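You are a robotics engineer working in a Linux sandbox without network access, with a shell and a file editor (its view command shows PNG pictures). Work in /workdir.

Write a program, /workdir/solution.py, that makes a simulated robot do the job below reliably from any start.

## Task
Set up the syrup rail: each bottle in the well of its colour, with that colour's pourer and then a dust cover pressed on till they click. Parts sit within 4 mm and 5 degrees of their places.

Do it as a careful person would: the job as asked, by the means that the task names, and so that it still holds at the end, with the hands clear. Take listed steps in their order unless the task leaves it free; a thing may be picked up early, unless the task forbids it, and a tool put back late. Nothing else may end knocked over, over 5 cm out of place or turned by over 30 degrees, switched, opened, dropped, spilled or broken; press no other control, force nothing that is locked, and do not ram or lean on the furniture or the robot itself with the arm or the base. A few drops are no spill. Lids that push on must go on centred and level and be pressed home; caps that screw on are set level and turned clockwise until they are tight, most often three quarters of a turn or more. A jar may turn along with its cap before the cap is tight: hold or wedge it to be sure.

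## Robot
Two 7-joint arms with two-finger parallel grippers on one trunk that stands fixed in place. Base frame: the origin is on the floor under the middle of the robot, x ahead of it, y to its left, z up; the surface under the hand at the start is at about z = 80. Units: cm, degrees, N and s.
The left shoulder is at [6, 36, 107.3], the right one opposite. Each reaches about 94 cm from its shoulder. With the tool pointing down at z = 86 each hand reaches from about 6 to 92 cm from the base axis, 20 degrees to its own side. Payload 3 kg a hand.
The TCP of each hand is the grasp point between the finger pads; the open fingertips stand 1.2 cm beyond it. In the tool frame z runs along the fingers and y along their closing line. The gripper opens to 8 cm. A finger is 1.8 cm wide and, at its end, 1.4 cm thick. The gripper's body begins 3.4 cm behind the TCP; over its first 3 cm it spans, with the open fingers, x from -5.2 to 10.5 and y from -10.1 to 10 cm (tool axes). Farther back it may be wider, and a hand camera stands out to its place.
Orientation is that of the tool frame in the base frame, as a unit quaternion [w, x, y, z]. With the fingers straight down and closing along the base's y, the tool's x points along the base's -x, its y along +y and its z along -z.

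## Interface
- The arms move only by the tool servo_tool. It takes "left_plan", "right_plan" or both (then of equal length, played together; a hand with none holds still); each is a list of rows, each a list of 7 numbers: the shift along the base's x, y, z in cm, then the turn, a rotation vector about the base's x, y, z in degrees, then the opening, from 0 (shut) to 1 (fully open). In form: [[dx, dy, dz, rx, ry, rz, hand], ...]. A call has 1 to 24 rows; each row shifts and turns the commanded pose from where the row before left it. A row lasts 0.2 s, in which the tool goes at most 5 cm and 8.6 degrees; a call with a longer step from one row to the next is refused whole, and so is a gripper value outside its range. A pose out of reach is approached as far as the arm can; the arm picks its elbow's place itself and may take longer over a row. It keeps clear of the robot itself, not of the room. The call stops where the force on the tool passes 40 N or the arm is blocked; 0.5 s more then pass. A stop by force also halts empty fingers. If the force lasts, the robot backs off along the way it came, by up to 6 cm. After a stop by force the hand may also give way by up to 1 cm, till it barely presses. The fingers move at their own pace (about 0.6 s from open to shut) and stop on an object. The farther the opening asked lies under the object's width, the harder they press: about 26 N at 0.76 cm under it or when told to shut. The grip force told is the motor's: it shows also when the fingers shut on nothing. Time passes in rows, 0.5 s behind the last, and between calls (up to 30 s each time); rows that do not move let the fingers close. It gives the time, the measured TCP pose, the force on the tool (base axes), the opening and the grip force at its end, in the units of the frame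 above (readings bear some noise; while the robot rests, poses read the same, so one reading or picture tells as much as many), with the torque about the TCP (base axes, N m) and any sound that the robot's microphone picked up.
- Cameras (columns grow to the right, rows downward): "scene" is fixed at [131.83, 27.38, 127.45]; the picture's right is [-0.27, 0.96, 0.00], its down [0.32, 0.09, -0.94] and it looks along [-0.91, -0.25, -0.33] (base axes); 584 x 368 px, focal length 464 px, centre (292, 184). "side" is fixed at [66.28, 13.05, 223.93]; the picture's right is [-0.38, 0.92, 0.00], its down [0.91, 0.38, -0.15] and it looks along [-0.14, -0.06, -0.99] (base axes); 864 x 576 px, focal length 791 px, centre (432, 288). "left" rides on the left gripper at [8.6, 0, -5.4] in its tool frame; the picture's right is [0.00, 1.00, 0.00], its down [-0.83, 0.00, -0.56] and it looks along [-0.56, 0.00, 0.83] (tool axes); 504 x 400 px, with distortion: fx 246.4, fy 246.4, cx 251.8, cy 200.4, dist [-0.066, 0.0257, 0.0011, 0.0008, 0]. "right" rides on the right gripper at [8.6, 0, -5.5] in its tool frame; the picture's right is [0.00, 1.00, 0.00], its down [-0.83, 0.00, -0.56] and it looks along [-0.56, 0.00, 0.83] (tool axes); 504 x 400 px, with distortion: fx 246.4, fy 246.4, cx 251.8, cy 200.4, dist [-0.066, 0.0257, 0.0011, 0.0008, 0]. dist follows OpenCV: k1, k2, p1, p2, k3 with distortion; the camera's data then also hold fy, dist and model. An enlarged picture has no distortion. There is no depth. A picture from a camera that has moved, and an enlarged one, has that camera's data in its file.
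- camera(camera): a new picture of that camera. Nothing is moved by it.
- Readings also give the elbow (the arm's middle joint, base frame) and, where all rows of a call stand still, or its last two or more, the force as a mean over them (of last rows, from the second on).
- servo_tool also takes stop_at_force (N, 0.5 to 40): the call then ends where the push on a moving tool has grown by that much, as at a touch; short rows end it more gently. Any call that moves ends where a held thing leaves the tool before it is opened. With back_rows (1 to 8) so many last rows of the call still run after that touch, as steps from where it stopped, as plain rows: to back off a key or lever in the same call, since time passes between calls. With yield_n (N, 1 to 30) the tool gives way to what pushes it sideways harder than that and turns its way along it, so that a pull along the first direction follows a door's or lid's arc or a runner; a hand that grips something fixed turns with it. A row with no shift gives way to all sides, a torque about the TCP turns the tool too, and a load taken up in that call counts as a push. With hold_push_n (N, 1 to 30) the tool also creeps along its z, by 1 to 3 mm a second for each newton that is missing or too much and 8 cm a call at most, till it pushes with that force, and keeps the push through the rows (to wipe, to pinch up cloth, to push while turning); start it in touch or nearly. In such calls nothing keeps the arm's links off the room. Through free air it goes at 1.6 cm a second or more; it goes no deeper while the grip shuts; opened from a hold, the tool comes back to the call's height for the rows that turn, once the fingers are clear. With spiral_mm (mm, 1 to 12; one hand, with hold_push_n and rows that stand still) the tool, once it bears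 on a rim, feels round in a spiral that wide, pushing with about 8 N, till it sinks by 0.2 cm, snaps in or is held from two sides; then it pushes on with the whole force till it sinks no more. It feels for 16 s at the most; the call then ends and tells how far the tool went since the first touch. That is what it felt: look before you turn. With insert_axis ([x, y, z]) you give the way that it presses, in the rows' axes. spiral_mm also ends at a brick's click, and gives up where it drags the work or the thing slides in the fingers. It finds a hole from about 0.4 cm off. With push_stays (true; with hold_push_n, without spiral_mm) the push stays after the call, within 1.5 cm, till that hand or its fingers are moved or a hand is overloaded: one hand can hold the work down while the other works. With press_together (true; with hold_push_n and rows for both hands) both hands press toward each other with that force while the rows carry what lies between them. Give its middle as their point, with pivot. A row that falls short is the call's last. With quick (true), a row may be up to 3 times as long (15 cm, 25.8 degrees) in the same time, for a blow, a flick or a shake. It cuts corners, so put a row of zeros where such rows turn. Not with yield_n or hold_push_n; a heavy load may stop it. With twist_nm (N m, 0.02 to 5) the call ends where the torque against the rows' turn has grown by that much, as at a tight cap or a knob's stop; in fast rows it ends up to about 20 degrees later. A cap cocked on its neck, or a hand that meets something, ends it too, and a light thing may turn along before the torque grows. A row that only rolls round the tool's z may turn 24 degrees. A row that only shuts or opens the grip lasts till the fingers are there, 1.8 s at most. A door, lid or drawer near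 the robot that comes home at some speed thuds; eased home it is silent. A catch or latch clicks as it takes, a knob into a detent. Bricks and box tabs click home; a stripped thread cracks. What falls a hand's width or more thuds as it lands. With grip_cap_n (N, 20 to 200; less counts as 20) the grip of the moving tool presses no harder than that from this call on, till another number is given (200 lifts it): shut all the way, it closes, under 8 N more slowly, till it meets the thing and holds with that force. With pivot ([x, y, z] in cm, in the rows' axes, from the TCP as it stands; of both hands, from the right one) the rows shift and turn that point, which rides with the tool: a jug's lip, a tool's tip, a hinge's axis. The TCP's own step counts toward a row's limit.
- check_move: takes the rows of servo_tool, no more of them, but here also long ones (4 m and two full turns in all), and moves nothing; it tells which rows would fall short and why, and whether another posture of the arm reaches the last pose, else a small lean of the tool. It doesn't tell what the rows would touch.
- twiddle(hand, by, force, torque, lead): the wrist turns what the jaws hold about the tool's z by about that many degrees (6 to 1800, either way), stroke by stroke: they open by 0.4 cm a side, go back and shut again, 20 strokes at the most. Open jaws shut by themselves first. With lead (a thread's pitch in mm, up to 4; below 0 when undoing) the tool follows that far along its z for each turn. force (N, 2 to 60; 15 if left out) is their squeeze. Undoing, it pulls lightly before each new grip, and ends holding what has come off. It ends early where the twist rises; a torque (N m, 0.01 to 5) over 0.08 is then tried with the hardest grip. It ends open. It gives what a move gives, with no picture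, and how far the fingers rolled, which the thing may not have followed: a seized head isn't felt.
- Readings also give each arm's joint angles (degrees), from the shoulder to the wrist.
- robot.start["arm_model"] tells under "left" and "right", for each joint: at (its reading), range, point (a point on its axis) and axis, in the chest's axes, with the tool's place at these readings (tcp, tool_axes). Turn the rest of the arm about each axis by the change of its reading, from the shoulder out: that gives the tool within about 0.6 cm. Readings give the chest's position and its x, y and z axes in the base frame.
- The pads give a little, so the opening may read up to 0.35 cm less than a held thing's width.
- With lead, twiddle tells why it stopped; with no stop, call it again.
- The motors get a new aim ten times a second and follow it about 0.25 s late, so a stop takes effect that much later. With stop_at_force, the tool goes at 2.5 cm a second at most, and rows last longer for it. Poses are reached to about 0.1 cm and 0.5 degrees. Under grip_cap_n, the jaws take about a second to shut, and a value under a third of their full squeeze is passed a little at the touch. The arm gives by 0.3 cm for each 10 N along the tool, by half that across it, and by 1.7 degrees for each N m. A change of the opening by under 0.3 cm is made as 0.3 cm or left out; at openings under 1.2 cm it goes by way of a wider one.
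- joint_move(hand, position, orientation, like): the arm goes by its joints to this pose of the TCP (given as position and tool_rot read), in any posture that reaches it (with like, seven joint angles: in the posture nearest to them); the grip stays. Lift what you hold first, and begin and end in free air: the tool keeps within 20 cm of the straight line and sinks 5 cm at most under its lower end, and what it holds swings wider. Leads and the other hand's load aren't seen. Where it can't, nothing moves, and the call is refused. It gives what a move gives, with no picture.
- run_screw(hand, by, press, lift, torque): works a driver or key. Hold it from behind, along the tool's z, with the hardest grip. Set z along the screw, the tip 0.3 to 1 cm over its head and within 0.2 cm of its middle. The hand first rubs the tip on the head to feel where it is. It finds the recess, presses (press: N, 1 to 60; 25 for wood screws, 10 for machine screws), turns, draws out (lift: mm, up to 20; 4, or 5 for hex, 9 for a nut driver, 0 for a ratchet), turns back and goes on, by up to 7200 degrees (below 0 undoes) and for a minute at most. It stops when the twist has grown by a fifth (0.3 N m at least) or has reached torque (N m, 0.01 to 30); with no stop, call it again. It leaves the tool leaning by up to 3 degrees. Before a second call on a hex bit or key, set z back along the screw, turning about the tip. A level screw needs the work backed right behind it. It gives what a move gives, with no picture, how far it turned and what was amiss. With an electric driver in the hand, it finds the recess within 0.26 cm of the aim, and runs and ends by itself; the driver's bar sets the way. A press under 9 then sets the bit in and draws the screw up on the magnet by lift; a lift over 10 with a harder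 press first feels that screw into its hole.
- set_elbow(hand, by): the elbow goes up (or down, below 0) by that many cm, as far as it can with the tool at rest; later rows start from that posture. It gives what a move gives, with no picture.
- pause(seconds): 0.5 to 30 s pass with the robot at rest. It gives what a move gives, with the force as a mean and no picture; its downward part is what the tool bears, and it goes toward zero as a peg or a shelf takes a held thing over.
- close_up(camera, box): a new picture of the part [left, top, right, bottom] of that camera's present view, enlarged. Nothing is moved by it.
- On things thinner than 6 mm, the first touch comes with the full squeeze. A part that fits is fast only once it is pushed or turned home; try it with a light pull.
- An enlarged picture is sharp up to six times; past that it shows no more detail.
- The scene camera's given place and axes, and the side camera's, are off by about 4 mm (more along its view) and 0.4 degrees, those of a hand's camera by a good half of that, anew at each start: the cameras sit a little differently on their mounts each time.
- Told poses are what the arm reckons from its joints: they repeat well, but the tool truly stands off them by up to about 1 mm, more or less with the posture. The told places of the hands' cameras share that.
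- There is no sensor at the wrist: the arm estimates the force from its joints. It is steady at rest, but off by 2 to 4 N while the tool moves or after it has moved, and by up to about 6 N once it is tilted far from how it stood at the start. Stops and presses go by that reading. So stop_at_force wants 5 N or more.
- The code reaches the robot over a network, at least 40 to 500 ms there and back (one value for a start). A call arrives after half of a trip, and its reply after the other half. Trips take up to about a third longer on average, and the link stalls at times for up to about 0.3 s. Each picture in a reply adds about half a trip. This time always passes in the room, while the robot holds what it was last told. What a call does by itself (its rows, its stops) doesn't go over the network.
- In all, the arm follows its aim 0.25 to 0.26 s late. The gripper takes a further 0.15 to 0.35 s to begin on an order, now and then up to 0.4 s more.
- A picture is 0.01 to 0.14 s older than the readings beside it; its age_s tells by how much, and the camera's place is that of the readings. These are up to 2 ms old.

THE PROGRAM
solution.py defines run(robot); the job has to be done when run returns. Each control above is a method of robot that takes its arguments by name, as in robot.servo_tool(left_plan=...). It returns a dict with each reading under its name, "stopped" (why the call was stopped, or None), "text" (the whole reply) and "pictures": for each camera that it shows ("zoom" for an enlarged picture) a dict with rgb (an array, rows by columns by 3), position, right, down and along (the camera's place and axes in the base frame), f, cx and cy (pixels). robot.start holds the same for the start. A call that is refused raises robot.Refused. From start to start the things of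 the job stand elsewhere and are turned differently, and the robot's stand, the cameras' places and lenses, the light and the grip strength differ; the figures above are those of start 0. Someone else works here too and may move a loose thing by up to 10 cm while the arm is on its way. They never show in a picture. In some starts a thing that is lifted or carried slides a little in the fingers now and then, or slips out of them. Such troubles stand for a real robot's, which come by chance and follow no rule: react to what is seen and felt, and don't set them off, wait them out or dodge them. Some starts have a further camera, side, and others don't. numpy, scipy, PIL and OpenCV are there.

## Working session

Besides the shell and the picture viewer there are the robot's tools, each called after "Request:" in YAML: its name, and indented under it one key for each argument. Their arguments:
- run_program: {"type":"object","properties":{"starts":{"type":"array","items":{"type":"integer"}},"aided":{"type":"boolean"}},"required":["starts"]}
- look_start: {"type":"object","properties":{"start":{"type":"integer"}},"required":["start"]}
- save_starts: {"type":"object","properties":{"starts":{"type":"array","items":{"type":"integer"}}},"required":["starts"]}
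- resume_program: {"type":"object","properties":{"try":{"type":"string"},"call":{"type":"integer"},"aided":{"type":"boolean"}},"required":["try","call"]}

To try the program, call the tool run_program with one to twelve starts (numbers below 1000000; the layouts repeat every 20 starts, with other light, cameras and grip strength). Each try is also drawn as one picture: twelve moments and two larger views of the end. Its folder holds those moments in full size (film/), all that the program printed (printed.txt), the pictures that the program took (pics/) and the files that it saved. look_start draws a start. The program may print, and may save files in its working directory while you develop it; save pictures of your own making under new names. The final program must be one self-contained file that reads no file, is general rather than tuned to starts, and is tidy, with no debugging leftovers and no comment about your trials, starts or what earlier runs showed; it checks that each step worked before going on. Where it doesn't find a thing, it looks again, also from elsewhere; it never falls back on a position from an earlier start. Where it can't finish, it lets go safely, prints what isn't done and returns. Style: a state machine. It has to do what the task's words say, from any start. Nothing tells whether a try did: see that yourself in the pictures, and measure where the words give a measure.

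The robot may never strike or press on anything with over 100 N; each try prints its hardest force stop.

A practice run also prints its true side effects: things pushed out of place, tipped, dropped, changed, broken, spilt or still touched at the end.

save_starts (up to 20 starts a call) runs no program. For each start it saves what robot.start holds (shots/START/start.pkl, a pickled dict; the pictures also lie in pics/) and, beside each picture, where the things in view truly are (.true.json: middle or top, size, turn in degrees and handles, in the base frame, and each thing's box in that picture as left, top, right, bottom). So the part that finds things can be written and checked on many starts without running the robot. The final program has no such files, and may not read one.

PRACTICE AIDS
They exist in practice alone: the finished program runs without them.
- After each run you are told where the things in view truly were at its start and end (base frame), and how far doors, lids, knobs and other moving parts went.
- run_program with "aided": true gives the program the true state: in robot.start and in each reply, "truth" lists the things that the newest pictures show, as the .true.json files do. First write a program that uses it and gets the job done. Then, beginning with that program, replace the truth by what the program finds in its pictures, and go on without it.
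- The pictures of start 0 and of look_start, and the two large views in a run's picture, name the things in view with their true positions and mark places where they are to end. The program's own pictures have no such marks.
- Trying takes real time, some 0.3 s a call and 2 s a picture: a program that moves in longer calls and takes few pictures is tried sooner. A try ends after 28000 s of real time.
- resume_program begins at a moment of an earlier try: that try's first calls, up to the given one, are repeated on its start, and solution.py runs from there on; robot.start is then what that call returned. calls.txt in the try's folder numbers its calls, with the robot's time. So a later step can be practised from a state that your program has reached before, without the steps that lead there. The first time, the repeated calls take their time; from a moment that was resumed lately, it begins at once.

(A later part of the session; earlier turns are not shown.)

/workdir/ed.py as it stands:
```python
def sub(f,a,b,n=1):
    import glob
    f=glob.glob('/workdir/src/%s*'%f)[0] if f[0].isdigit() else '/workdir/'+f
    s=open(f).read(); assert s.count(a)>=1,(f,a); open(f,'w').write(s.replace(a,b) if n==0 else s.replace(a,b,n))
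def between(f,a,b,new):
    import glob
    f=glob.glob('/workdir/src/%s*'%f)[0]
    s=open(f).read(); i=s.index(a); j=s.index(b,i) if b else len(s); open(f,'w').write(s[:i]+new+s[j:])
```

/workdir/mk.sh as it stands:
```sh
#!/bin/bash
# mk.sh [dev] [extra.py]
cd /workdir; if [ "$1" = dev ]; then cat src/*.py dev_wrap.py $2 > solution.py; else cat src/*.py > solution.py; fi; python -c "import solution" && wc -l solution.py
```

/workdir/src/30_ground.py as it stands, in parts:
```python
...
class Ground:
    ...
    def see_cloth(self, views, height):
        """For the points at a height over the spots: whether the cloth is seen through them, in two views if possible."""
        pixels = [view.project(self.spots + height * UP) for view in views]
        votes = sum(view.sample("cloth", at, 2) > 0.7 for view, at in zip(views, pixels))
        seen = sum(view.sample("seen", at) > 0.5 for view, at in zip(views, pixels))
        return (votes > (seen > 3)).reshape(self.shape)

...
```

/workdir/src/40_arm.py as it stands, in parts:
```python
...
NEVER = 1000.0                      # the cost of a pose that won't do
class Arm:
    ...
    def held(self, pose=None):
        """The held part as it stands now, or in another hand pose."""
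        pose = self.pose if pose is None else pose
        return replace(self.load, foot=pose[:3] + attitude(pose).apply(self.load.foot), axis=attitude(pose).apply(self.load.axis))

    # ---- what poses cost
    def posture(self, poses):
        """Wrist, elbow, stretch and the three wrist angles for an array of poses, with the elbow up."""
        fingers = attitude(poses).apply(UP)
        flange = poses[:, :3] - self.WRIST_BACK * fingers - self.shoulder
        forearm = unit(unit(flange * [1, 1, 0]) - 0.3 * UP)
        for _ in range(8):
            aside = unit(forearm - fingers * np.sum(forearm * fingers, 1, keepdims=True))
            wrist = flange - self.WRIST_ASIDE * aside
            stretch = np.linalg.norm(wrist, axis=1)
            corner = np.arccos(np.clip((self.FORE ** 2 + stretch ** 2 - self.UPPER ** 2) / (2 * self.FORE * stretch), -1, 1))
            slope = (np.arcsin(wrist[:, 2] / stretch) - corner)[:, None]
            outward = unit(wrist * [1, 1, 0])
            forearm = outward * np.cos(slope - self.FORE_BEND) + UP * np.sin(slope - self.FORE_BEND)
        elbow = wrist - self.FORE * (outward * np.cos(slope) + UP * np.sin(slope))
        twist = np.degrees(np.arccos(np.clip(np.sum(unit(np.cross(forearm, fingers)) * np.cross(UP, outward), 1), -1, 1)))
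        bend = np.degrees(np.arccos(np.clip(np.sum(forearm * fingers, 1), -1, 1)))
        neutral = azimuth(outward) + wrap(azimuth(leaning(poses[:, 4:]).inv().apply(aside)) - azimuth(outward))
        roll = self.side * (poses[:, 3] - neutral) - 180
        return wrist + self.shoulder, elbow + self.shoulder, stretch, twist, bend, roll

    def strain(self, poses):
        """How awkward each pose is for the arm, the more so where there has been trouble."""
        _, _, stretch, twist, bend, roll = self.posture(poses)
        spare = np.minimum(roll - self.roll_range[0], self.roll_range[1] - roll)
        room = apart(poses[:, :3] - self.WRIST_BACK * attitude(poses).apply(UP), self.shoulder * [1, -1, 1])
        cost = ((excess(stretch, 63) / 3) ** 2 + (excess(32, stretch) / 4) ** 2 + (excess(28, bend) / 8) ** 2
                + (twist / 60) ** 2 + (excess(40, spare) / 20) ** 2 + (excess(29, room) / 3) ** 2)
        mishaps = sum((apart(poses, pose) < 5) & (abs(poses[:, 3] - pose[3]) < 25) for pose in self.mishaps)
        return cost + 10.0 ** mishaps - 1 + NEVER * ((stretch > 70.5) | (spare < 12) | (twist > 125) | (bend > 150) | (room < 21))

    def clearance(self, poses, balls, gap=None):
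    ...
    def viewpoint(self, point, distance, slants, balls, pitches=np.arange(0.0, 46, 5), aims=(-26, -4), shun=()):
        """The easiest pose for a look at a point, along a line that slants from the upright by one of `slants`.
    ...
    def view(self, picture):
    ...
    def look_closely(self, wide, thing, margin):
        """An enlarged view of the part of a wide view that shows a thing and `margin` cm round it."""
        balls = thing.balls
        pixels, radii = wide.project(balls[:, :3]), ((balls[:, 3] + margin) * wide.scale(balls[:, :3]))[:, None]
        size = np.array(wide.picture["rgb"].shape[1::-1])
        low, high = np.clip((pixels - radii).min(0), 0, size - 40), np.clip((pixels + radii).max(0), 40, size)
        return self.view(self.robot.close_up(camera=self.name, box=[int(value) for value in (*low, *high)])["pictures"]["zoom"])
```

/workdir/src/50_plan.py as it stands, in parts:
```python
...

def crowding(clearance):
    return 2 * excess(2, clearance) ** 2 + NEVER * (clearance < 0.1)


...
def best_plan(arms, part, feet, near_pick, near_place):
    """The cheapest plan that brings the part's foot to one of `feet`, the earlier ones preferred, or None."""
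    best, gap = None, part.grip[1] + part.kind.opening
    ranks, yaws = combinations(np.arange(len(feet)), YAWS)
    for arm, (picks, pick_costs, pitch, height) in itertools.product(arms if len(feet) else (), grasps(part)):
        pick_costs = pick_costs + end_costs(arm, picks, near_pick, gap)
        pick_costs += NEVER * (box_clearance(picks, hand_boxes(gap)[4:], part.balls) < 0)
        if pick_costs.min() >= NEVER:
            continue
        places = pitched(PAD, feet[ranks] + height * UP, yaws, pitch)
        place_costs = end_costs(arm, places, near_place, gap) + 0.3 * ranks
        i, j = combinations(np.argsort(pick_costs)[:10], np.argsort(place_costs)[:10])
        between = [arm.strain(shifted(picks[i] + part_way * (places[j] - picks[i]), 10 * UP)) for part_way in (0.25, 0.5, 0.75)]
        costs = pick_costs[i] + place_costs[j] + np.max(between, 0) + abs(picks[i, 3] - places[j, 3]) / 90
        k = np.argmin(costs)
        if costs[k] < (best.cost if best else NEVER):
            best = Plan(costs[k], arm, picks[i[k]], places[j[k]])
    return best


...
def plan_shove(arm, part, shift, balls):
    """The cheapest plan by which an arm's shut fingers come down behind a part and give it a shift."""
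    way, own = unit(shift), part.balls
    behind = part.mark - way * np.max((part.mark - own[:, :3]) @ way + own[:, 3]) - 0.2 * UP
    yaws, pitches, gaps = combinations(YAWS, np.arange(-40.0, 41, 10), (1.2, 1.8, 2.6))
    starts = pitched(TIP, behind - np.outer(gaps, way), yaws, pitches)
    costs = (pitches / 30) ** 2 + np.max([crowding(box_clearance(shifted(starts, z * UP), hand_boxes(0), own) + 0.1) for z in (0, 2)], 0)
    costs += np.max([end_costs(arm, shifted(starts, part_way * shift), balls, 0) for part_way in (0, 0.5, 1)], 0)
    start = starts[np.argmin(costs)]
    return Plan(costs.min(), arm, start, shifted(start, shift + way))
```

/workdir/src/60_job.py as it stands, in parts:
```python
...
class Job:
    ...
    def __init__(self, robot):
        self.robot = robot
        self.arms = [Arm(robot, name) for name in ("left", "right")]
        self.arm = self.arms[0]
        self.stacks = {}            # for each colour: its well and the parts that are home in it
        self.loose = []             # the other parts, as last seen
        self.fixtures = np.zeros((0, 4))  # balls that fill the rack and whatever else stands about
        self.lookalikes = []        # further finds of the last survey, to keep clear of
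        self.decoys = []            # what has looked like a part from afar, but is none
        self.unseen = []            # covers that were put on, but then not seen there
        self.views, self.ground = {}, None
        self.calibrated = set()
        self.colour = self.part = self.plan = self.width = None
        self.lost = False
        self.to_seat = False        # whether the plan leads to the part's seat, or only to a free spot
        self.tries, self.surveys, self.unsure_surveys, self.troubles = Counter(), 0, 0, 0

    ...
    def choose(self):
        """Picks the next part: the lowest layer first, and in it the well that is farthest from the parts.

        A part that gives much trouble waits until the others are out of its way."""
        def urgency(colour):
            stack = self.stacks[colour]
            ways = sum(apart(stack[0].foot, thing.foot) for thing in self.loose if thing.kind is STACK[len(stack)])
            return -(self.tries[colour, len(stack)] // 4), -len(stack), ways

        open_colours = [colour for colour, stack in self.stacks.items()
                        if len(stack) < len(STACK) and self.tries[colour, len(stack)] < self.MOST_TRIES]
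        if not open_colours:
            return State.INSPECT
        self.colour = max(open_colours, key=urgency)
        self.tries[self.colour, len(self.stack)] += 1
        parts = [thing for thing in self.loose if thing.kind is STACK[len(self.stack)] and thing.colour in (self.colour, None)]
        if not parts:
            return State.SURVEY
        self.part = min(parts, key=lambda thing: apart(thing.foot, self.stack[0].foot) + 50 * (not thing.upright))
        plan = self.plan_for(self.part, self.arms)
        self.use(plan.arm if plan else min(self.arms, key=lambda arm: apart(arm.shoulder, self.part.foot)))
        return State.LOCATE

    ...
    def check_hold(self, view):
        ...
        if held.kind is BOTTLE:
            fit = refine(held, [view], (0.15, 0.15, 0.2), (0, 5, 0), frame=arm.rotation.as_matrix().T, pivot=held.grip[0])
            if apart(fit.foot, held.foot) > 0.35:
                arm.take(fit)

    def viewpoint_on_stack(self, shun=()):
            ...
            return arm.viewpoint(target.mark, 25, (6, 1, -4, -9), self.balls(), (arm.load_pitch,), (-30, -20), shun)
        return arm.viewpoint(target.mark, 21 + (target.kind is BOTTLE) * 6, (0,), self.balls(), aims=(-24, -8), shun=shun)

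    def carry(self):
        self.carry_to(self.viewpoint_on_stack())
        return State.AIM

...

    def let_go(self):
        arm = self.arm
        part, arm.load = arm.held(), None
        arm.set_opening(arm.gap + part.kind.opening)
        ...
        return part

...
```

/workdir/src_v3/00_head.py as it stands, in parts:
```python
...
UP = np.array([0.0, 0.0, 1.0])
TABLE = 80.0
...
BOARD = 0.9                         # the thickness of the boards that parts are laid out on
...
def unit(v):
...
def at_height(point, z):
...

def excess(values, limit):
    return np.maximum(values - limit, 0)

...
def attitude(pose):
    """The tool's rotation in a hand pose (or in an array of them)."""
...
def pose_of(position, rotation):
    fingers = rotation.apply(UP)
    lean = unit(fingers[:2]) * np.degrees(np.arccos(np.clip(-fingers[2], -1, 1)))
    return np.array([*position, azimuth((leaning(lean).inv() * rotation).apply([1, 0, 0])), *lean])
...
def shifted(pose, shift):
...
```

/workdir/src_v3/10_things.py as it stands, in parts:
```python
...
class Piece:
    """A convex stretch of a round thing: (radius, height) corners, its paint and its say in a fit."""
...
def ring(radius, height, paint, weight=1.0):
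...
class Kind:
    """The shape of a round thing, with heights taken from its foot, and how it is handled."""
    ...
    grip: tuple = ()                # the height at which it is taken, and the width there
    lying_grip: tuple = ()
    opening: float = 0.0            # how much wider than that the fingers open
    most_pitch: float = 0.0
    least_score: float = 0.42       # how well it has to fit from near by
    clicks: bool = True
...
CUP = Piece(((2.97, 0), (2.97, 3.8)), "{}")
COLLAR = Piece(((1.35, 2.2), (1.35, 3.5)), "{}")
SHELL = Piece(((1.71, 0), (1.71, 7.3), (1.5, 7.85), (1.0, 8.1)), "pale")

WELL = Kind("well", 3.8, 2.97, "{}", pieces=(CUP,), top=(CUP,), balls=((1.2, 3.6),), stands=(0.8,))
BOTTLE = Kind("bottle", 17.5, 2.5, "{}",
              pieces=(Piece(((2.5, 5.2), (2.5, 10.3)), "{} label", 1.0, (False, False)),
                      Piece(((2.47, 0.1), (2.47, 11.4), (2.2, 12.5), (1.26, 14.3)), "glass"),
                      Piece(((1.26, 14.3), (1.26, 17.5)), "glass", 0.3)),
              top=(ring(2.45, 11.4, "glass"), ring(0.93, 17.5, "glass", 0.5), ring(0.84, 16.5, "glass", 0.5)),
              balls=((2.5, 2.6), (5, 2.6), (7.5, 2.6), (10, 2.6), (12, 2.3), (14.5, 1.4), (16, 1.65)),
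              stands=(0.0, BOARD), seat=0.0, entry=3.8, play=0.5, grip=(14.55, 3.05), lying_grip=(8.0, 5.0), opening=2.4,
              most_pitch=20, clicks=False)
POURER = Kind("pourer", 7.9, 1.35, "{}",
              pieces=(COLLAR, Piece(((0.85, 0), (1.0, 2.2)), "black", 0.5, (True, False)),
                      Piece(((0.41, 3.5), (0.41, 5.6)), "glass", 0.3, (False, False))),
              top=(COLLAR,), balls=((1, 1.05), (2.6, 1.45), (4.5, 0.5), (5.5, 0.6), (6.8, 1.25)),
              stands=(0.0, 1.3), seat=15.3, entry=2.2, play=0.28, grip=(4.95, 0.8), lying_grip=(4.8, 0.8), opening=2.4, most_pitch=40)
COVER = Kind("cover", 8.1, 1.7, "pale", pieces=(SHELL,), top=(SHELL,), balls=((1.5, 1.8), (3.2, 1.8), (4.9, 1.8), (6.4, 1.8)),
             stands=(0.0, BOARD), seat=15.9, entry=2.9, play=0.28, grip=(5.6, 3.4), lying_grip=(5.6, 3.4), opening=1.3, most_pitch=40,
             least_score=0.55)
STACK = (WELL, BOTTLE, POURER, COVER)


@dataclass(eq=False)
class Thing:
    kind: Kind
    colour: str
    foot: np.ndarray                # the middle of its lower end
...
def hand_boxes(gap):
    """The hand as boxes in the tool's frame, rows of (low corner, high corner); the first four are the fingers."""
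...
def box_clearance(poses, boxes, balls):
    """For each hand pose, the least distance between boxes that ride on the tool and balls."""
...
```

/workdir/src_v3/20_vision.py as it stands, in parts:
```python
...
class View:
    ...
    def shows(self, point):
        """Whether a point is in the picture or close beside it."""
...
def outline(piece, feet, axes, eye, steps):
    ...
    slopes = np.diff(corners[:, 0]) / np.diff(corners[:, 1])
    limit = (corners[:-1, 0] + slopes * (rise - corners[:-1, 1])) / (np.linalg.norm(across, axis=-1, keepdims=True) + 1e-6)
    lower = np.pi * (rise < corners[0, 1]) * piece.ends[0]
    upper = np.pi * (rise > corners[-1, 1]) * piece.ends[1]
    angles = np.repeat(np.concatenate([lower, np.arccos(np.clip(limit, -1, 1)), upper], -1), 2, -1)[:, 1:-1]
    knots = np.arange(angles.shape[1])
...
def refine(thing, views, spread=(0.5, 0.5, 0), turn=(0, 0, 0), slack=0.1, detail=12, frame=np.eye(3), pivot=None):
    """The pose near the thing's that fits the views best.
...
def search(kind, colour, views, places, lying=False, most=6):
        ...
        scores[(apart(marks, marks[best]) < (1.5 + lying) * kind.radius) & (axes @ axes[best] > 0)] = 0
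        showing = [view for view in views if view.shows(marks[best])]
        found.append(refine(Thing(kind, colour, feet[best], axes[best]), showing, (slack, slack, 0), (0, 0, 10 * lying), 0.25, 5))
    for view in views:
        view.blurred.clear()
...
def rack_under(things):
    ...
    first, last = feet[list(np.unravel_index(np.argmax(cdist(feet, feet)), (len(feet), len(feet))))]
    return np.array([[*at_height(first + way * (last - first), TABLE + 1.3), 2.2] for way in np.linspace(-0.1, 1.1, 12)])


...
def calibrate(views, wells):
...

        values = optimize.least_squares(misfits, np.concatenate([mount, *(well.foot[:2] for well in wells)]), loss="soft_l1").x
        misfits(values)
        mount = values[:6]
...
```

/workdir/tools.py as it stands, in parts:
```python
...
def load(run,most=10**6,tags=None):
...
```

```bash
cd /workdir && cat > /tmp/e.py <<'E'
from ed import *
between('10','WELL = Kind(','STACK = (','''WELL = Kind("well", 3.8, 2.97, "{}", pieces=(CUP,), top=(CUP,), balls=((1.2, 3.6),), stands=(0.8,))
BOTTLE = Kind("bottle", 17.5, 2.5, "{}",
              pieces=(Piece(((2.5, 5.2), (2.5, 10.3)), "{} label", 1.0, (False, False)),
                      Piece(((2.47, 0.1), (2.47, 11.4), (2.2, 12.5), (1.26, 14.3)), "glass"),
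                      Piece(((1.26, 14.3), (1.26, 17.5)), "glass", 0.3)),
              top=(ring(2.45, 11.4, "glass"), ring(0.93, 17.5, "glass", 0.5), ring(0.84, 16.5, "glass", 0.5)),
              balls=((2.5, 2.6), (5, 2.6), (7.5, 2.6), (10, 2.6), (12, 2.3), (14.5, 1.4), (16, 1.65)),
              stands=(0.0, BOARD), seat=0.0, entry=3.8, play=0.5,
              grip=(14.55, 3.05), lying_grip=(8.0, 5.0), opening=2.4, most_pitch=20, clicks=False)
POURER = Kind("pourer", 7.9, 1.35, "{}",
              pieces=(COLLAR, Piece(((0.85, 0), (1.0, 2.2)), "black", 0.5, (True, False)),
                      Piece(((0.41, 3.5), (0.41, 5.6)), "glass", 0.3, (False, False))),
              top=(COLLAR,), balls=((1, 1.05), (2.6, 1.45), (4.5, 0.5), (5.5, 0.6), (6.8, 1.25)),
              stands=(0.0, 1.3), seat=15.3, entry=2.2, play=0.28,
              grip=(4.95, 0.8), lying_grip=(4.8, 0.8), opening=2.4, most_pitch=40)
COVER = Kind("cover", 8.1, 1.7, "pale", pieces=(SHELL,),
             top=(SHELL,), balls=((1.5, 1.8), (3.2, 1.8), (4.9, 1.8), (6.4, 1.8)),
             stands=(0.0, BOARD), seat=15.9, entry=2.9, play=0.28,
             grip=(5.6, 3.4), lying_grip=(5.6, 3.4), opening=1.3, most_pitch=40, least_score=0.55)
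''')
sub('10','    most_pitch: float = 0.0\n','    most_pitch: float = 0.0         # how far the hand may lean as it takes the upright thing\n')
sub('10','''    lying_grip: tuple = ()
''','''    lying_grip: tuple = ()          # the same for when it lies on its side
''')
sub('10','''class Thing:
''','''class Thing:
    """A well or a part in a pose."""
''')
sub('00','''def excess(values, limit):''','''def arccos(cosines):
    return np.arccos(np.clip(cosines, -1, 1))


def excess(values, limit):''')
sub('00','np.degrees(np.arccos(np.clip(-fingers[2], -1, 1)))','np.degrees(arccos(-fingers[2]))')
sub('20','''    limit = (corners[:-1, 0] + slopes * (rise - corners[:-1, 1])) / (np.linalg.norm(across, axis=-1, keepdims=True) + 1e-6)
''','''    distance = np.linalg.norm(across, axis=-1, keepdims=True) + 1e-6
    grazing = arccos((corners[:-1, 0] + slopes * (rise - corners[:-1, 1])) / distance)
''')
sub('20','np.arccos(np.clip(limit, -1, 1))','grazing')
sub('20','''        showing = [view for view in views if view.shows(marks[best])]
        found.append(refine(Thing(kind, colour, feet[best], axes[best]), showing, (slack, slack, 0), (0, 0, 10 * lying), 0.25, 5))
''','''        guess, showing = Thing(kind, colour, feet[best], axes[best]), [view for view in views if view.shows(marks[best])]
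        found.append(refine(guess, showing, (slack, slack, 0), (0, 0, 10 * lying), 0.25, 5))
'''.replace('guess, showing = Thing(kind, colour, feet[best], axes[best]), [view for view in views if view.shows(marks[best])]','guess = Thing(kind, colour, feet[best], axes[best])\n        showing = [view for view in views if view.shows(guess.mark)]'))
sub('20','''    return np.array([[*at_height(first + way * (last - first), TABLE + 1.3), 2.2] for way in np.linspace(-0.1, 1.1, 12)])
''','''    line = first + np.outer(np.linspace(-0.1, 1.1, 12), last - first)
    return np.array([[*at_height(point, TABLE + 1.3), 2.2] for point in line])
''')
sub('20','''        values = optimize.least_squares(misfits, np.concatenate([mount, *(well.foot[:2] for well in wells)]), loss="soft_l1").x
''','''        values = np.concatenate([mount, *(well.foot[:2] for well in wells)])
        values = optimize.least_squares(misfits, values, loss="soft_l1").x
''')
sub('30','"""For the points at a height over the spots: whether the cloth is seen through them, in two views if possible."""','"""Whether the cloth is seen through the points at a height over the spots, in two views if possible."""')
sub('40','''        return replace(self.load, foot=pose[:3] + attitude(pose).apply(self.load.foot), axis=attitude(pose).apply(self.load.axis))
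''','''        foot, axis = attitude(pose).apply([self.load.foot, self.load.axis])
        return replace(self.load, foot=pose[:3] + foot, axis=axis)
''')
sub('40','np.arccos(np.clip((self.FORE ** 2 + stretch ** 2 - self.UPPER ** 2) / (2 * self.FORE * stretch), -1, 1))','arccos((self.FORE ** 2 + stretch ** 2 - self.UPPER ** 2) / (2 * self.FORE * stretch))')
sub('40','np.degrees(np.arccos(np.clip(np.sum(unit(np.cross(forearm, fingers)) * np.cross(UP, outward), 1), -1, 1)))','np.degrees(arccos(np.sum(unit(np.cross(forearm, fingers)) * np.cross(UP, outward), 1)))')
sub('40','np.degrees(np.arccos(np.clip(np.sum(forearm * fingers, 1), -1, 1)))','np.degrees(arccos(np.sum(forearm * fingers, 1)))')
sub('40','''        return cost + 10.0 ** mishaps - 1 + NEVER * ((stretch > 70.5) | (spare < 12) | (twist > 125) | (bend > 150) | (room < 21))
''','''        beyond = (stretch > 70.5) | (spare < 12) | (twist > 125) | (bend > 150) | (room < 21)
        return cost + 10.0 ** mishaps - 1 + NEVER * beyond
''')
sub('40','''        return self.view(self.robot.close_up(camera=self.name, box=[int(value) for value in (*low, *high)])["pictures"]["zoom"])
''','''        reply = self.robot.close_up(camera=self.name, box=[int(value) for value in (*low, *high)])
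        return self.view(reply["pictures"]["zoom"])
''')
sub('50','''        between = [arm.strain(shifted(picks[i] + part_way * (places[j] - picks[i]), 10 * UP)) for part_way in (0.25, 0.5, 0.75)]
''','''        between = [arm.strain(shifted(poses, 10 * UP)) for poses in np.linspace(picks[i], places[j], 5)[1:-1]]
''')
sub('50','''    costs = (pitches / 30) ** 2 + np.max([crowding(box_clearance(shifted(starts, z * UP), hand_boxes(0), own) + 0.1) for z in (0, 2)], 0)
''','''    room = np.min([box_clearance(shifted(starts, z * UP), hand_boxes(0), own) for z in (0, 2)], 0)
    costs = (pitches / 30) ** 2 + crowding(room + 0.1)
''')
sub('50','''def crowding(clearance):
''','''def crowding(clearance):
    """What it costs to come that near to something."""
''')
sub('60','''        parts = [thing for thing in self.loose if thing.kind is STACK[len(self.stack)] and thing.colour in (self.colour, None)]
''','''        kind = STACK[len(self.stack)]
        parts = [thing for thing in self.loose if thing.kind is kind and thing.colour in (self.colour, None)]
''')
sub('60','''            fit = refine(held, [view], (0.15, 0.15, 0.2), (0, 5, 0), frame=arm.rotation.as_matrix().T, pivot=held.grip[0])
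''','''            tool_axes = arm.rotation.as_matrix().T
            fit = refine(held, [view], (0.15, 0.15, 0.2), (0, 5, 0), frame=tool_axes, pivot=held.grip[0])
''')
sub('60','''        return arm.viewpoint(target.mark, 21 + (target.kind is BOTTLE) * 6, (0,), self.balls(), aims=(-24, -8), shun=shun)
''','''        distance = 27 if target.kind is BOTTLE else 21
        return arm.viewpoint(target.mark, distance, (0,), self.balls(), aims=(-24, -8), shun=shun)
''')
sub('60','''    def carry(self):
''','''    def carry(self):
        """Brings the part to where its seat can be seen."""
''')
sub('60','''    def let_go(self):
''','''    def let_go(self):
        """Opens the fingers and lifts them off the part.  Returns the part as it was left."""
''')
sub('60','''        self.lost = False
        self.to_seat''','''        self.lost = False           # whether a stack was not found at its place
        self.to_seat''')
E
PYTHONPATH=. python /tmp/e.py && awk 'length>120{print FILENAME":"FNR": "length": "$0}' src/*.py; python t8.py 0 3 | cut -c1-150; (echo "SEED=2; DROPS={'pourer':['near','open'],'cover':['near','open','seat']}; FLIPS=1"; cat inj2.py) > x.py && ./mk.sh dev x.py
```

```text
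0  l0:0 l0:0 l0:0 l0:0 r15:8(s40/65 t21 b39 c0.9/4.4) l0:1 r0:0 r0:0 l0:3(s67/54 t0 b58 c2.2/4.0) r10:1 r0:0 r0:0 1s
1  l5:1 l0:0 l0:0 l0:0 l15:7(s67/43 t5 b42 c0.8/4.3) l0:1 r0:1 r0:0 l0:2(s66/50 t0 b57 c2.2/3.7) r10:2 r5:0 r0:0 1s
2  l0:0 l0:0 l0:0 l0:0 l20:6(s65/43 t19 b37 c0.5/4.2) l0:2 r5:0 r0:0 r20:3(s52/62 t27 b46 c2.2/1.7) r10:2 r0:0 r0:0 1s
1581 solution.py
```

Request:
run_program:
  starts: [29,21,25,38,32,24]
  aided: true

```text
start 29: the program ran to its end; ended at 731 s after 421 calls; force stops 0; side effects: none; picture: runs/022_start29/film.png
truly, at the start (base frame, cm): syrup rail middle [60.6, 8.5, 82.3], turned -100.0 degrees; grenadine syrup bottle middle [60.0, 32.9, 89.6], turned -79.0 degrees; honey syrup bottle middle [50.5, 41.4, 89.6], turned -99.0 degrees; mint syrup bottle middle [59.5, 41.9, 89.6], turned -82.0 degrees; violet syrup bottle middle [51.0, 32.4, 89.6], turned -91.0 degrees; red pourer middle [52.7, -32.5, 85.3], turned -99.0 degrees; clear dust cover middle [62.9, -21.9, 84.9], turned -99.0 degrees; yellow pourer middle [54.5, -20.7, 85.3], turned -99.0 degrees; clear dust cover middle [62.0, -27.9, 84.9], turned -99.0 degrees; green pourer middle [51.8, -38.5, 85.3], turned -99.0 degrees; clear dust cover middle [61.1, -33.8, 84.9], turned -99.0 degrees; purple pourer middle [53.6, -26.6, 85.3], turned -99.0 degrees; clear dust cover middle [60.3, -39.7, 84.9], turned -99.0 degrees; pourer board middle [57.6, -30.2, 81.7], turned -99.0 degrees; shot glass middle [73.0, -38.0, 83.0], turned -90.0 degrees; highball glass middle [82.0, -46.0, 87.3], turned -90.0 degrees
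truly, at the end (base frame, cm): syrup rail middle [60.6, 8.5, 82.3], turned -100.0 degrees; grenadine syrup bottle middle [62.7, 20.4, 89.5], turned -77.0 degrees; honey syrup bottle middle [61.4, 12.4, 89.5], turned -102.0 degrees; mint syrup bottle middle [60.0, 4.6, 89.5], turned -79.0 degrees; violet syrup bottle middle [58.5, -3.4, 89.5], turned -89.0 degrees; red pourer middle [62.7, 20.4, 100.1], turned 131.0 degrees; clear dust cover middle [62.9, -21.9, 84.9], turned -99.0 degrees; yellow pourer middle [50.7, 2.1, 81.3], turned 101.0 degrees; clear dust cover middle [62.0, -27.9, 84.9], turned -99.0 degrees; green pourer middle [60.0, 4.6, 100.1], turned -98.0 degrees; clear dust cover middle [61.1, -33.8, 84.9], turned -99.0 degrees; purple pourer middle [44.1, 7.0, 81.3], turned 28.0 degrees; clear dust cover middle [60.3, -39.7, 84.9], turned -99.0 degrees

start 21: the program ran to its end; ended at 1056 s after 535 calls; force stops 0; side effects: none; picture: runs/022_start21/film.png
truly, at the start (base frame, cm): syrup rail middle [62.0, 6.5, 82.3], turned -77.0 degrees; grenadine syrup bottle middle [58.6, 31.9, 89.6], turned -86.0 degrees; honey syrup bottle middle [50.2, 41.5, 89.6], turned -106.0 degrees; mint syrup bottle middle [59.2, 40.9, 89.6], turned -89.0 degrees; violet syrup bottle middle [49.6, 32.5, 89.6], turned -98.0 degrees; red pourer middle [53.5, -30.0, 85.3], turned -79.0 degrees; clear dust cover middle [59.5, -16.5, 84.9], turned -79.0 degrees; yellow pourer middle [51.1, -18.2, 85.3], turned -79.0 degrees; clear dust cover middle [60.7, -22.4, 84.9], turned -79.0 degrees; green pourer middle [54.7, -35.9, 85.3], turned -79.0 degrees; clear dust cover middle [61.9, -28.3, 84.9], turned -79.0 degrees; purple pourer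 middle [52.3, -24.1, 85.3], turned -79.0 degrees; clear dust cover middle [63.1, -34.2, 84.9], turned -79.0 degrees; pourer board middle [57.3, -26.2, 81.7], turned -79.0 degrees; syrup bottle board middle [54.4, 36.7, 80.4], turned -94.0 degrees; bottle cap middle [71.5, 46.4, 91.6], turned -80.0 degrees
truly, at the end (base frame, cm): syrup rail middle [62.0, 6.5, 82.3], turned -77.0 degrees; grenadine syrup bottle middle [59.5, 18.3, 89.5], turned -85.0 degrees; honey syrup bottle middle [61.2, 10.5, 89.5], turned -108.0 degrees; mint syrup bottle middle [62.8, 2.6, 89.5], turned -86.0 degrees; violet syrup bottle middle [64.7, -5.2, 89.5], turned -97.0 degrees; red pourer middle [59.5, 18.3, 100.1], turned -48.0 degrees; clear dust cover middle [59.5, 18.3, 100.8], turned 4.0 degrees; yellow pourer middle [61.2, 10.5, 100.1], turned 52.0 degrees; clear dust cover middle [61.2, 10.5, 100.8], turned 111.0 degrees; green pourer middle [62.8, 2.6, 100.1], turned -15.0 degrees; clear dust cover middle [62.8, 2.6, 100.8], turned -70.0 degrees; purple pourer middle [64.7, -5.2, 100.1], turned -79.0 degrees; clear dust cover middle [64.7, -5.2, 100.8], turned -77.0 degrees

start 25: the program ran to its end; ended at 1137 s after 669 calls; force stops 0; side effects: none; picture: runs/022_start25/film.png
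truly, at the start (base frame, cm): syrup rail middle [63.9, 5.4, 82.3], turned -77.0 degrees; grenadine syrup bottle middle [61.6, 32.5, 89.6], turned -83.0 degrees; honey syrup bottle middle [52.7, 41.7, 89.6], turned -103.0 degrees; mint syrup bottle middle [61.7, 41.5, 89.6], turned -86.0 degrees; violet syrup bottle middle [52.6, 32.7, 89.6], turned -95.0 degrees; red pourer middle [55.5, -33.2, 85.3], turned -94.0 degrees; clear dust cover middle [64.8, -21.8, 84.9], turned -94.0 degrees; yellow pourer middle [56.3, -21.2, 85.3], turned -94.0 degrees; clear dust cover middle [64.4, -27.8, 84.9], turned -94.0 degrees; green pourer middle [55.1, -39.2, 85.3], turned -94.0 degrees; clear dust cover middle [64.0, -33.8, 84.9], turned -94.0 degrees; purple pourer middle [55.9, -27.2, 85.3], turned -94.0 degrees; clear dust cover middle [63.6, -39.7, 84.9], turned -94.0 degrees; pourer board middle [60.2, -30.5, 81.7], turned -94.0 degrees; shot glass middle [73.0, -38.0, 83.0], turned -90.0 degrees; highball glass middle [82.0, -46.0, 87.3], turned -90.0 degrees
truly, at the end (base frame, cm): syrup rail middle [63.9, 5.4, 82.3], turned -77.0 degrees; grenadine syrup bottle middle [61.1, 17.0, 89.5], turned -85.0 degrees; honey syrup bottle middle [63.0, 9.3, 89.5], turned -103.0 degrees; mint syrup bottle middle [64.9, 1.6, 89.5], turned -86.0 degrees; violet syrup bottle middle [66.8, -6.3, 89.5], turned -136.0 degrees; red pourer middle [61.1, 17.0, 100.1], turned -4.0 degrees; clear dust cover middle [61.1, 17.0, 100.8], turned -17.0 degrees; yellow pourer middle [63.0, 9.3, 100.1], turned 166.0 degrees; clear dust cover middle [63.0, 9.3, 100.8], turned 6.0 degrees; green pourer middle [64.9, 1.6, 100.1], turned -162.0 degrees; clear dust cover middle [64.9,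 1.6, 100.8], turned 119.0 degrees; purple pourer middle [66.8, -6.3, 100.1], turned -114.0 degrees; clear dust cover middle [66.8, -6.3, 100.8], turned -151.0 degrees

start 38: the program ran to its end; ended at 1122 s after 652 calls; force stops 0; side effects: none; picture: runs/022_start38/film.png
truly, at the start (base frame, cm): syrup rail middle [59.6, 4.3, 82.3], turned -79.0 degrees; grenadine syrup bottle middle [60.9, 33.3, 89.6], turned -72.0 degrees; honey syrup bottle middle [50.5, 40.6, 89.6], turned -92.0 degrees; mint syrup bottle middle [59.4, 42.2, 89.6], turned -75.0 degrees; violet syrup bottle middle [52.1, 31.7, 89.6], turned -84.0 degrees; red pourer middle [54.0, -33.6, 85.3], turned -92.0 degrees; clear dust cover middle [62.9, -21.9, 84.9], turned -92.0 degrees; yellow pourer middle [54.4, -21.6, 85.3], turned -92.0 degrees; clear dust cover middle [62.7, -27.9, 84.9], turned -92.0 degrees; green pourer middle [53.8, -39.6, 85.3], turned -92.0 degrees; clear dust cover middle [62.5, -33.9, 84.9], turned -92.0 degrees; purple pourer middle [54.2, -27.6, 85.3], turned -92.0 degrees; clear dust cover middle [62.3, -39.9, 84.9], turned -92.0 degrees; syrup bottle board middle [55.7, 36.9, 80.4], turned -80.0 degrees; bottle cap middle [71.5, 46.4, 91.6], turned -80.0 degrees; pourer board middle [58.6, -30.7, 81.7], turned -92.0 degrees
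truly, at the end (base frame, cm): syrup rail middle [59.6, 4.4, 82.3], turned -79.0 degrees; grenadine syrup bottle middle [57.2, 16.2, 89.5], turned -73.0 degrees; honey syrup bottle middle [58.7, 8.3, 89.5], turned -88.0 degrees; mint syrup bottle middle [60.3, 0.4, 89.5], turned -76.0 degrees; violet syrup bottle middle [62.1, -7.4, 89.5], turned -83.0 degrees; red pourer middle [57.2, 16.2, 100.1], turned -91.0 degrees; clear dust cover middle [62.1, -7.4, 100.8], turned -164.0 degrees; yellow pourer middle [58.7, 8.3, 100.1], turned 147.0 degrees; clear dust cover middle [57.2, 16.2, 100.8], turned -22.0 degrees; green pourer middle [60.3, 0.4, 100.1], turned -102.0 degrees; clear dust cover middle [58.7, 8.3, 100.8], turned -159.0 degrees; purple pourer middle [62.1, -7.4, 100.1], turned -102.0 degrees; clear dust cover middle [60.3, 0.4, 100.8], turned -92.0 degrees

start 32: the program ran to its end; ended at 1270 s after 684 calls; force stops 0; side effects: none; picture: runs/022_start32/film.png
truly, at the start (base frame, cm): syrup rail middle [63.7, 6.1, 82.3], turned -107.0 degrees; grenadine syrup bottle middle [60.3, 33.3, 89.6], turned -70.0 degrees; honey syrup bottle middle [49.7, 40.3, 89.6], turned -90.0 degrees; mint syrup bottle middle [58.5, 42.1, 89.6], turned -73.0 degrees; violet syrup bottle middle [51.5, 31.5, 89.6], turned -82.0 degrees; red pourer middle [54.4, -33.9, 85.3], turned -75.0 degrees; clear dust cover middle [59.5, -20.1, 84.9], turned -75.0 degrees; yellow pourer middle [51.3, -22.3, 85.3], turned -75.0 degrees; clear dust cover middle [61.0, -25.9, 84.9], turned -75.0 degrees; green pourer middle [56.0, -39.7, 85.3], turned -75.0 degrees; clear dust cover middle [62.6, -31.7, 84.9], turned -75.0 degrees; purple pourer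 middle [52.8, -28.1, 85.3], turned -75.0 degrees; clear dust cover middle [64.2, -37.5, 84.9], turned -75.0 degrees; pourer board middle [58.0, -29.8, 81.7], turned -75.0 degrees; syrup bottle board middle [55.0, 36.8, 80.4], turned -78.0 degrees; bottle cap middle [71.5, 46.4, 91.6], turned -80.0 degrees
truly, at the end (base frame, cm): syrup rail middle [63.7, 6.1, 82.3], turned -107.0 degrees; grenadine syrup bottle middle [67.2, 17.5, 89.5], turned -73.0 degrees; honey syrup bottle middle [64.9, 9.8, 89.5], turned -90.0 degrees; mint syrup bottle middle [62.5, 2.3, 89.5], turned -74.0 degrees; violet syrup bottle middle [60.0, -5.5, 89.5], turned -85.0 degrees; red pourer middle [67.2, 17.5, 100.1], turned -45.0 degrees; clear dust cover middle [60.0, -5.5, 100.8], turned -53.0 degrees; yellow pourer middle [64.9, 9.8, 100.1], turned -35.0 degrees; clear dust cover middle [67.2, 17.5, 100.8], turned 5.0 degrees; green pourer middle [62.5, 2.3, 100.1], turned 120.0 degrees; clear dust cover middle [64.9, 9.8, 100.8], turned 7.0 degrees; purple pourer middle [60.0, -5.5, 100.1], turned -82.0 degrees; clear dust cover middle [62.5, 2.3, 100.8], turned -43.0 degrees

start 24: the program ran to its end; ended at 1119 s after 657 calls; force stops 0; side effects: none; picture: runs/022_start24/film.png
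truly, at the start (base frame, cm): syrup rail middle [69.5, 6.1, 82.3], turned -91.0 degrees; grenadine syrup bottle middle [58.5, 30.4, 89.6], turned -87.0 degrees; honey syrup bottle middle [50.3, 40.1, 89.6], turned -107.0 degrees; mint syrup bottle middle [59.2, 39.3, 89.6], turned -90.0 degrees; violet syrup bottle middle [49.5, 31.1, 89.6], turned -99.0 degrees; red pourer middle [51.8, -29.2, 85.3], turned -93.0 degrees; clear dust cover middle [61.0, -17.8, 84.9], turned -93.0 degrees; yellow pourer middle [52.5, -17.3, 85.3], turned -93.0 degrees; clear dust cover middle [60.6, -23.8, 84.9], turned -93.0 degrees; green pourer middle [51.4, -35.2, 85.3], turned -93.0 degrees; clear dust cover middle [60.3, -29.7, 84.9], turned -93.0 degrees; purple pourer middle [52.1, -23.2, 85.3], turned -93.0 degrees; clear dust cover middle [59.9, -35.7, 84.9], turned -93.0 degrees; bottle cap middle [90.1, 33.5, 111.2], turned -102.0 degrees; bottle cap middle [71.5, 46.4, 91.6], turned -80.0 degrees; syrup bottle board middle [54.4, 35.2, 80.4], turned -95.0 degrees
truly, at the end (base frame, cm): syrup rail middle [69.5, 6.1, 82.3], turned -91.0 degrees; grenadine syrup bottle middle [69.9, 18.1, 89.5], turned -84.0 degrees; honey syrup bottle middle [69.7, 10.0, 89.5], turned -19.0 degrees; mint syrup bottle middle [69.5, 2.2, 89.5], turned -92.0 degrees; violet syrup bottle middle [69.3, -6.0, 89.5], turned -137.0 degrees; red pourer middle [69.9, 18.1, 100.1], turned -136.0 degrees; clear dust cover middle [69.9, 18.1, 100.8], turned 135.0 degrees; yellow pourer middle [69.7, 10.0, 100.1], turned 156.0 degrees; clear dust cover middle [69.7, 10.0, 100.8], turned 5.0 degrees; green pourer middle [69.5, 2.2, 100.1], turned -70.0 degrees; clear dust cover middle [69.5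, 2.2, 100.8], turned -10.0 degrees; purple pourer middle [69.3, -6.0, 100.1], turned -123.0 degrees; clear dust cover middle [69.3, -6.0, 100.8], turned -60.0 degrees
```

```bash
cd /workdir && python ev2.py 022 | cut -c1-300; tail -32 runs/022_start29/log.txt | cut -c1-190
```

```text
== 022_start21 The syrup rail is set up. 
  #176 DROP yellow pourer open; #203 aside(s0.71 tilt77 cost 11.2); 
  #253 DROP green pourer near; 
  #343 DROP cover open; 
  #406 DROP cover near; 
  #480 DROP cover seat
== 022_start24 The syrup rail is set up. #104 AIM:the yellow bottle has slid in the fingers; 
  #167 CARRY:the red pourer slipped out of the left hand; 
  #226 DROP yellow pourer near; #261 shove; #285 aside(s0.73 tilt92 cost 1.9); #335 PUT_DOWN:the right arm fell short; #337 PUT_DOWN:the right arm fell short; #339 PUT_DOWN:the right arm fell short; #341 PUT_DOWN:the right arm fell short; #343 PUT_DOWN:the right arm fell short; #345 PUT_DOWN:the rig
  #381 CARRY:the green pourer slipped out of the left hand; 
  #469 DROP cover open; 
  #568 DROP cover seat; 
  #598 DROP cover near
== 022_start25 The syrup rail is set up. 
  #177 DROP yellow pourer near; 
  #240 DROP green pourer open; #266 aside(s0.65 tilt92 cost 4.9); 
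  #351 DROP cover seat; 
  #406 DROP cover near; 
  #470 DROP cover open; #507 shove; flip; #530 aside(s0.96 tilt90 cost 7.8); #547 pick(s0.99 tilt180 cost 0.2); #574 INSERT:the cover does not go in; #588 aside(s1.00 tilt180 cost 5.4); #620 aside(s1.00 tilt90 cost 8.0)
== 022_start29 Not done: cover of the red well, pourer of the yellow well, cover of the yellow well, cover of the green well, pourer of the purple well, cover of the purple well 
  #175 DROP yellow pourer open; #211 shove; #244 shove; #277 shove; #337 PUT_DOWN:the right arm fell short; #339 PUT_DOWN:the right arm fell short; #341 PUT_DOWN:the right arm fell short; #343 PUT_DOWN:the right arm fell short; #345 PUT_DOWN:the right arm fell short; #347 PUT_DOWN:the right arm fell
== 022_start32 The syrup rail is set up. 
  #198 DROP green pourer open; #231 shove; #255 aside(s0.66 tilt92 cost 2.1); 
  #305 DROP purple pourer near; #340 shove; #363 aside(s0.67 tilt92 cost 5.2); 
  #418 DROP cover near; 
  #505 CARRY:the cover slipped out of the right hand; 
  #547 DROP cover seat; flip; #574 shove; #597 aside(s0.99 tilt90 cost 5.0); 
  #624 DROP cover open
== 022_start38 The syrup rail is set up. 
  #150 DROP red pourer open; #185 shove; #208 aside(s0.74 tilt92 cost 5.9); 
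  #260 DROP yellow pourer near; 
  #366 DROP cover open; 
  #428 DROP cover near; #511 aside(s0.94 tilt90 cost 5.7); 
  #519 PUT_DOWN:the cover slipped out of the left hand; #558 shove; flip; #584 aside(s0.98 tilt90 cost 4.3); 
  #625 DROP cover seat
 689.4 #399 PRINT Trouble in state PUT_DOWN: the right arm fell short
 690.2 #400      !   ['row 1 (row 1: the arm is stretched; short by 1.4 cm and 0.0 degrees)'] z 125.24 F -0.2 gap 0.82 [55.3, 43.5, -19.8, 25.0, -2.1, 136.6, 43.8]
 691.3 #401      !   ['row 1 (row 1: the arm is stretched; short by 1.4 cm and 0.0 degrees)'] z 125.33 F -0.7 gap 0.82 [55.1, 43.9, -19.7, 24.1, -2.1, 137.1, 43.8]
 691.3 #401 PUT_DOWN RAISED FellShort('the right arm fell short')
 691.3 #401 PRINT Trouble in state PUT_DOWN: the right arm fell short
 692.0 #402      !   ['row 1 (row 1: the arm is stretched; short by 1.4 cm and 0.0 degrees)'] z 125.44 F -1.1 gap 0.82 [55.1, 44.0, -19.7, 23.8, -2.1, 137.4, 43.8]
 692.9 #403      !   ['row 1 (row 1: the arm is stretched; short by 1.4 cm and 0.0 degrees)'] z 125.53 F -1.3 gap 0.82 [55.5, 42.7, -19.7, 26.0, -2.4, 136.4, 43.8]
 692.9 #403 PUT_DOWN RAISED FellShort('the right arm fell short')
 692.9 #403 PRINT Trouble in state PUT_DOWN: the right arm fell short
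 693.7 #404      !   ['row 1 (row 1: the arm is stretched; short by 1.4 cm and 0.0 degrees)'] z 125.65 F -1.7 gap 0.82 [55.1, 43.6, -19.6, 24.2, -2.3, 137.4, 43.8]
 694.5 #405      !   ['row 1 (row 1: the arm is stretched; short by 1.3 cm and 0.0 degrees)'] z 125.81 F -1.0 gap 0.82 [55.8, 42.0, -19.9, 26.9, -2.5, 136.3, 43.8]
 694.5 #405 PUT_DOWN RAISED FellShort('the right arm fell short')
 694.5 #405 PRINT Trouble in state PUT_DOWN: the right arm fell short
 695.3 #406      !   ['row 1 (row 1: the arm is stretched; short by 1.4 cm and 0.0 degrees)'] z 125.99 F -0.8 gap 0.82 [55.8, 41.8, -19.9, 27.1, -2.6, 136.4, 43.7]
 696.2 #407      !   ['row 1 (row 1: the arm is stretched; short by 1.4 cm and 0.0 degrees)'] z 126.1 F -1.5 gap 0.82 [56.0, 41.3, -19.9, 27.7, -2.8, 136.3, 43.7]
 696.2 #407 PUT_DOWN RAISED FellShort('the right arm fell short')
 696.2 #407 PRINT Trouble in state PUT_DOWN: the right arm fell short
 697.0 #408      !   ['row 1 (row 1: the arm is stretched; short by 1.4 cm and 0.0 degrees)'] z 126.2 F -1.2 gap 0.82 [56.8, 39.7, -20.8, 30.6, -2.3, 134.8, 43.3]
 697.8 #409      !   ['row 1 (row 1: the arm is stretched; short by 1.3 cm and 0.0 degrees)'] z 126.41 F -1.0 gap 0.82 [55.7, 42.6, -21.0, 24.9, -1.7, 137.7, 42.9]
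 697.8 #409 PUT_DOWN RAISED FellShort('the right arm fell short')
 697.8 #409 PRINT Trouble in state PUT_DOWN: the right arm fell short
 698.7 #410      !   ['row 1 (row 1: the arm is stretched; short by 1.4 cm and 0.0 degrees)'] z 126.53 F -1.3 gap 0.82 [55.7, 42.6, -21.0, 24.6, -1.7, 137.9, 42.9]
 699.5 #411      !   ['row 1 (row 1: the arm is stretched; short by 1.4 cm and 0.0 degrees)'] z 126.65 F -2.0 gap 0.82 [55.7, 42.5, -21.0, 24.6, -1.7, 138.0, 42.8]
 699.5 #411 PUT_DOWN RAISED FellShort('the right arm fell short')
 699.5 #411 PRINT Trouble in state PUT_DOWN: the right arm fell short
 700.3 #412      !   ['row 1 (row 1: the arm is stretched; short by 1.4 cm and 0.0 degrees)'] z 126.8 F -1.5 gap 0.82 [55.8, 42.1, -21.1, 25.1, -1.8, 137.9, 42.7]
 701.2 #413      !   ['row 1 (row 1: the arm is stretched; short by 1.4 cm and 0.0 degrees)'] z 126.89 F -1.0 gap 0.82 [55.9, 42.0, -21.1, 25.1, -1.9, 138.0, 42.8]
 701.2 #413 PUT_DOWN RAISED FellShort('the right arm fell short')
 701.2 #413 PRINT Trouble in state PUT_DOWN: the right arm fell short
 719.7 #416      !  22 (right ):  changed by as much as was a   z 86.71 F -1.2 gap 0.82 
 730.5 #421 FINISH > END cpu0
 730.5 #421 PRINT Not done: cover of the red well, pourer of the yellow well, cover of the yellow well, cover of the green well, pourer of the purple well, cover of the purple well
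```

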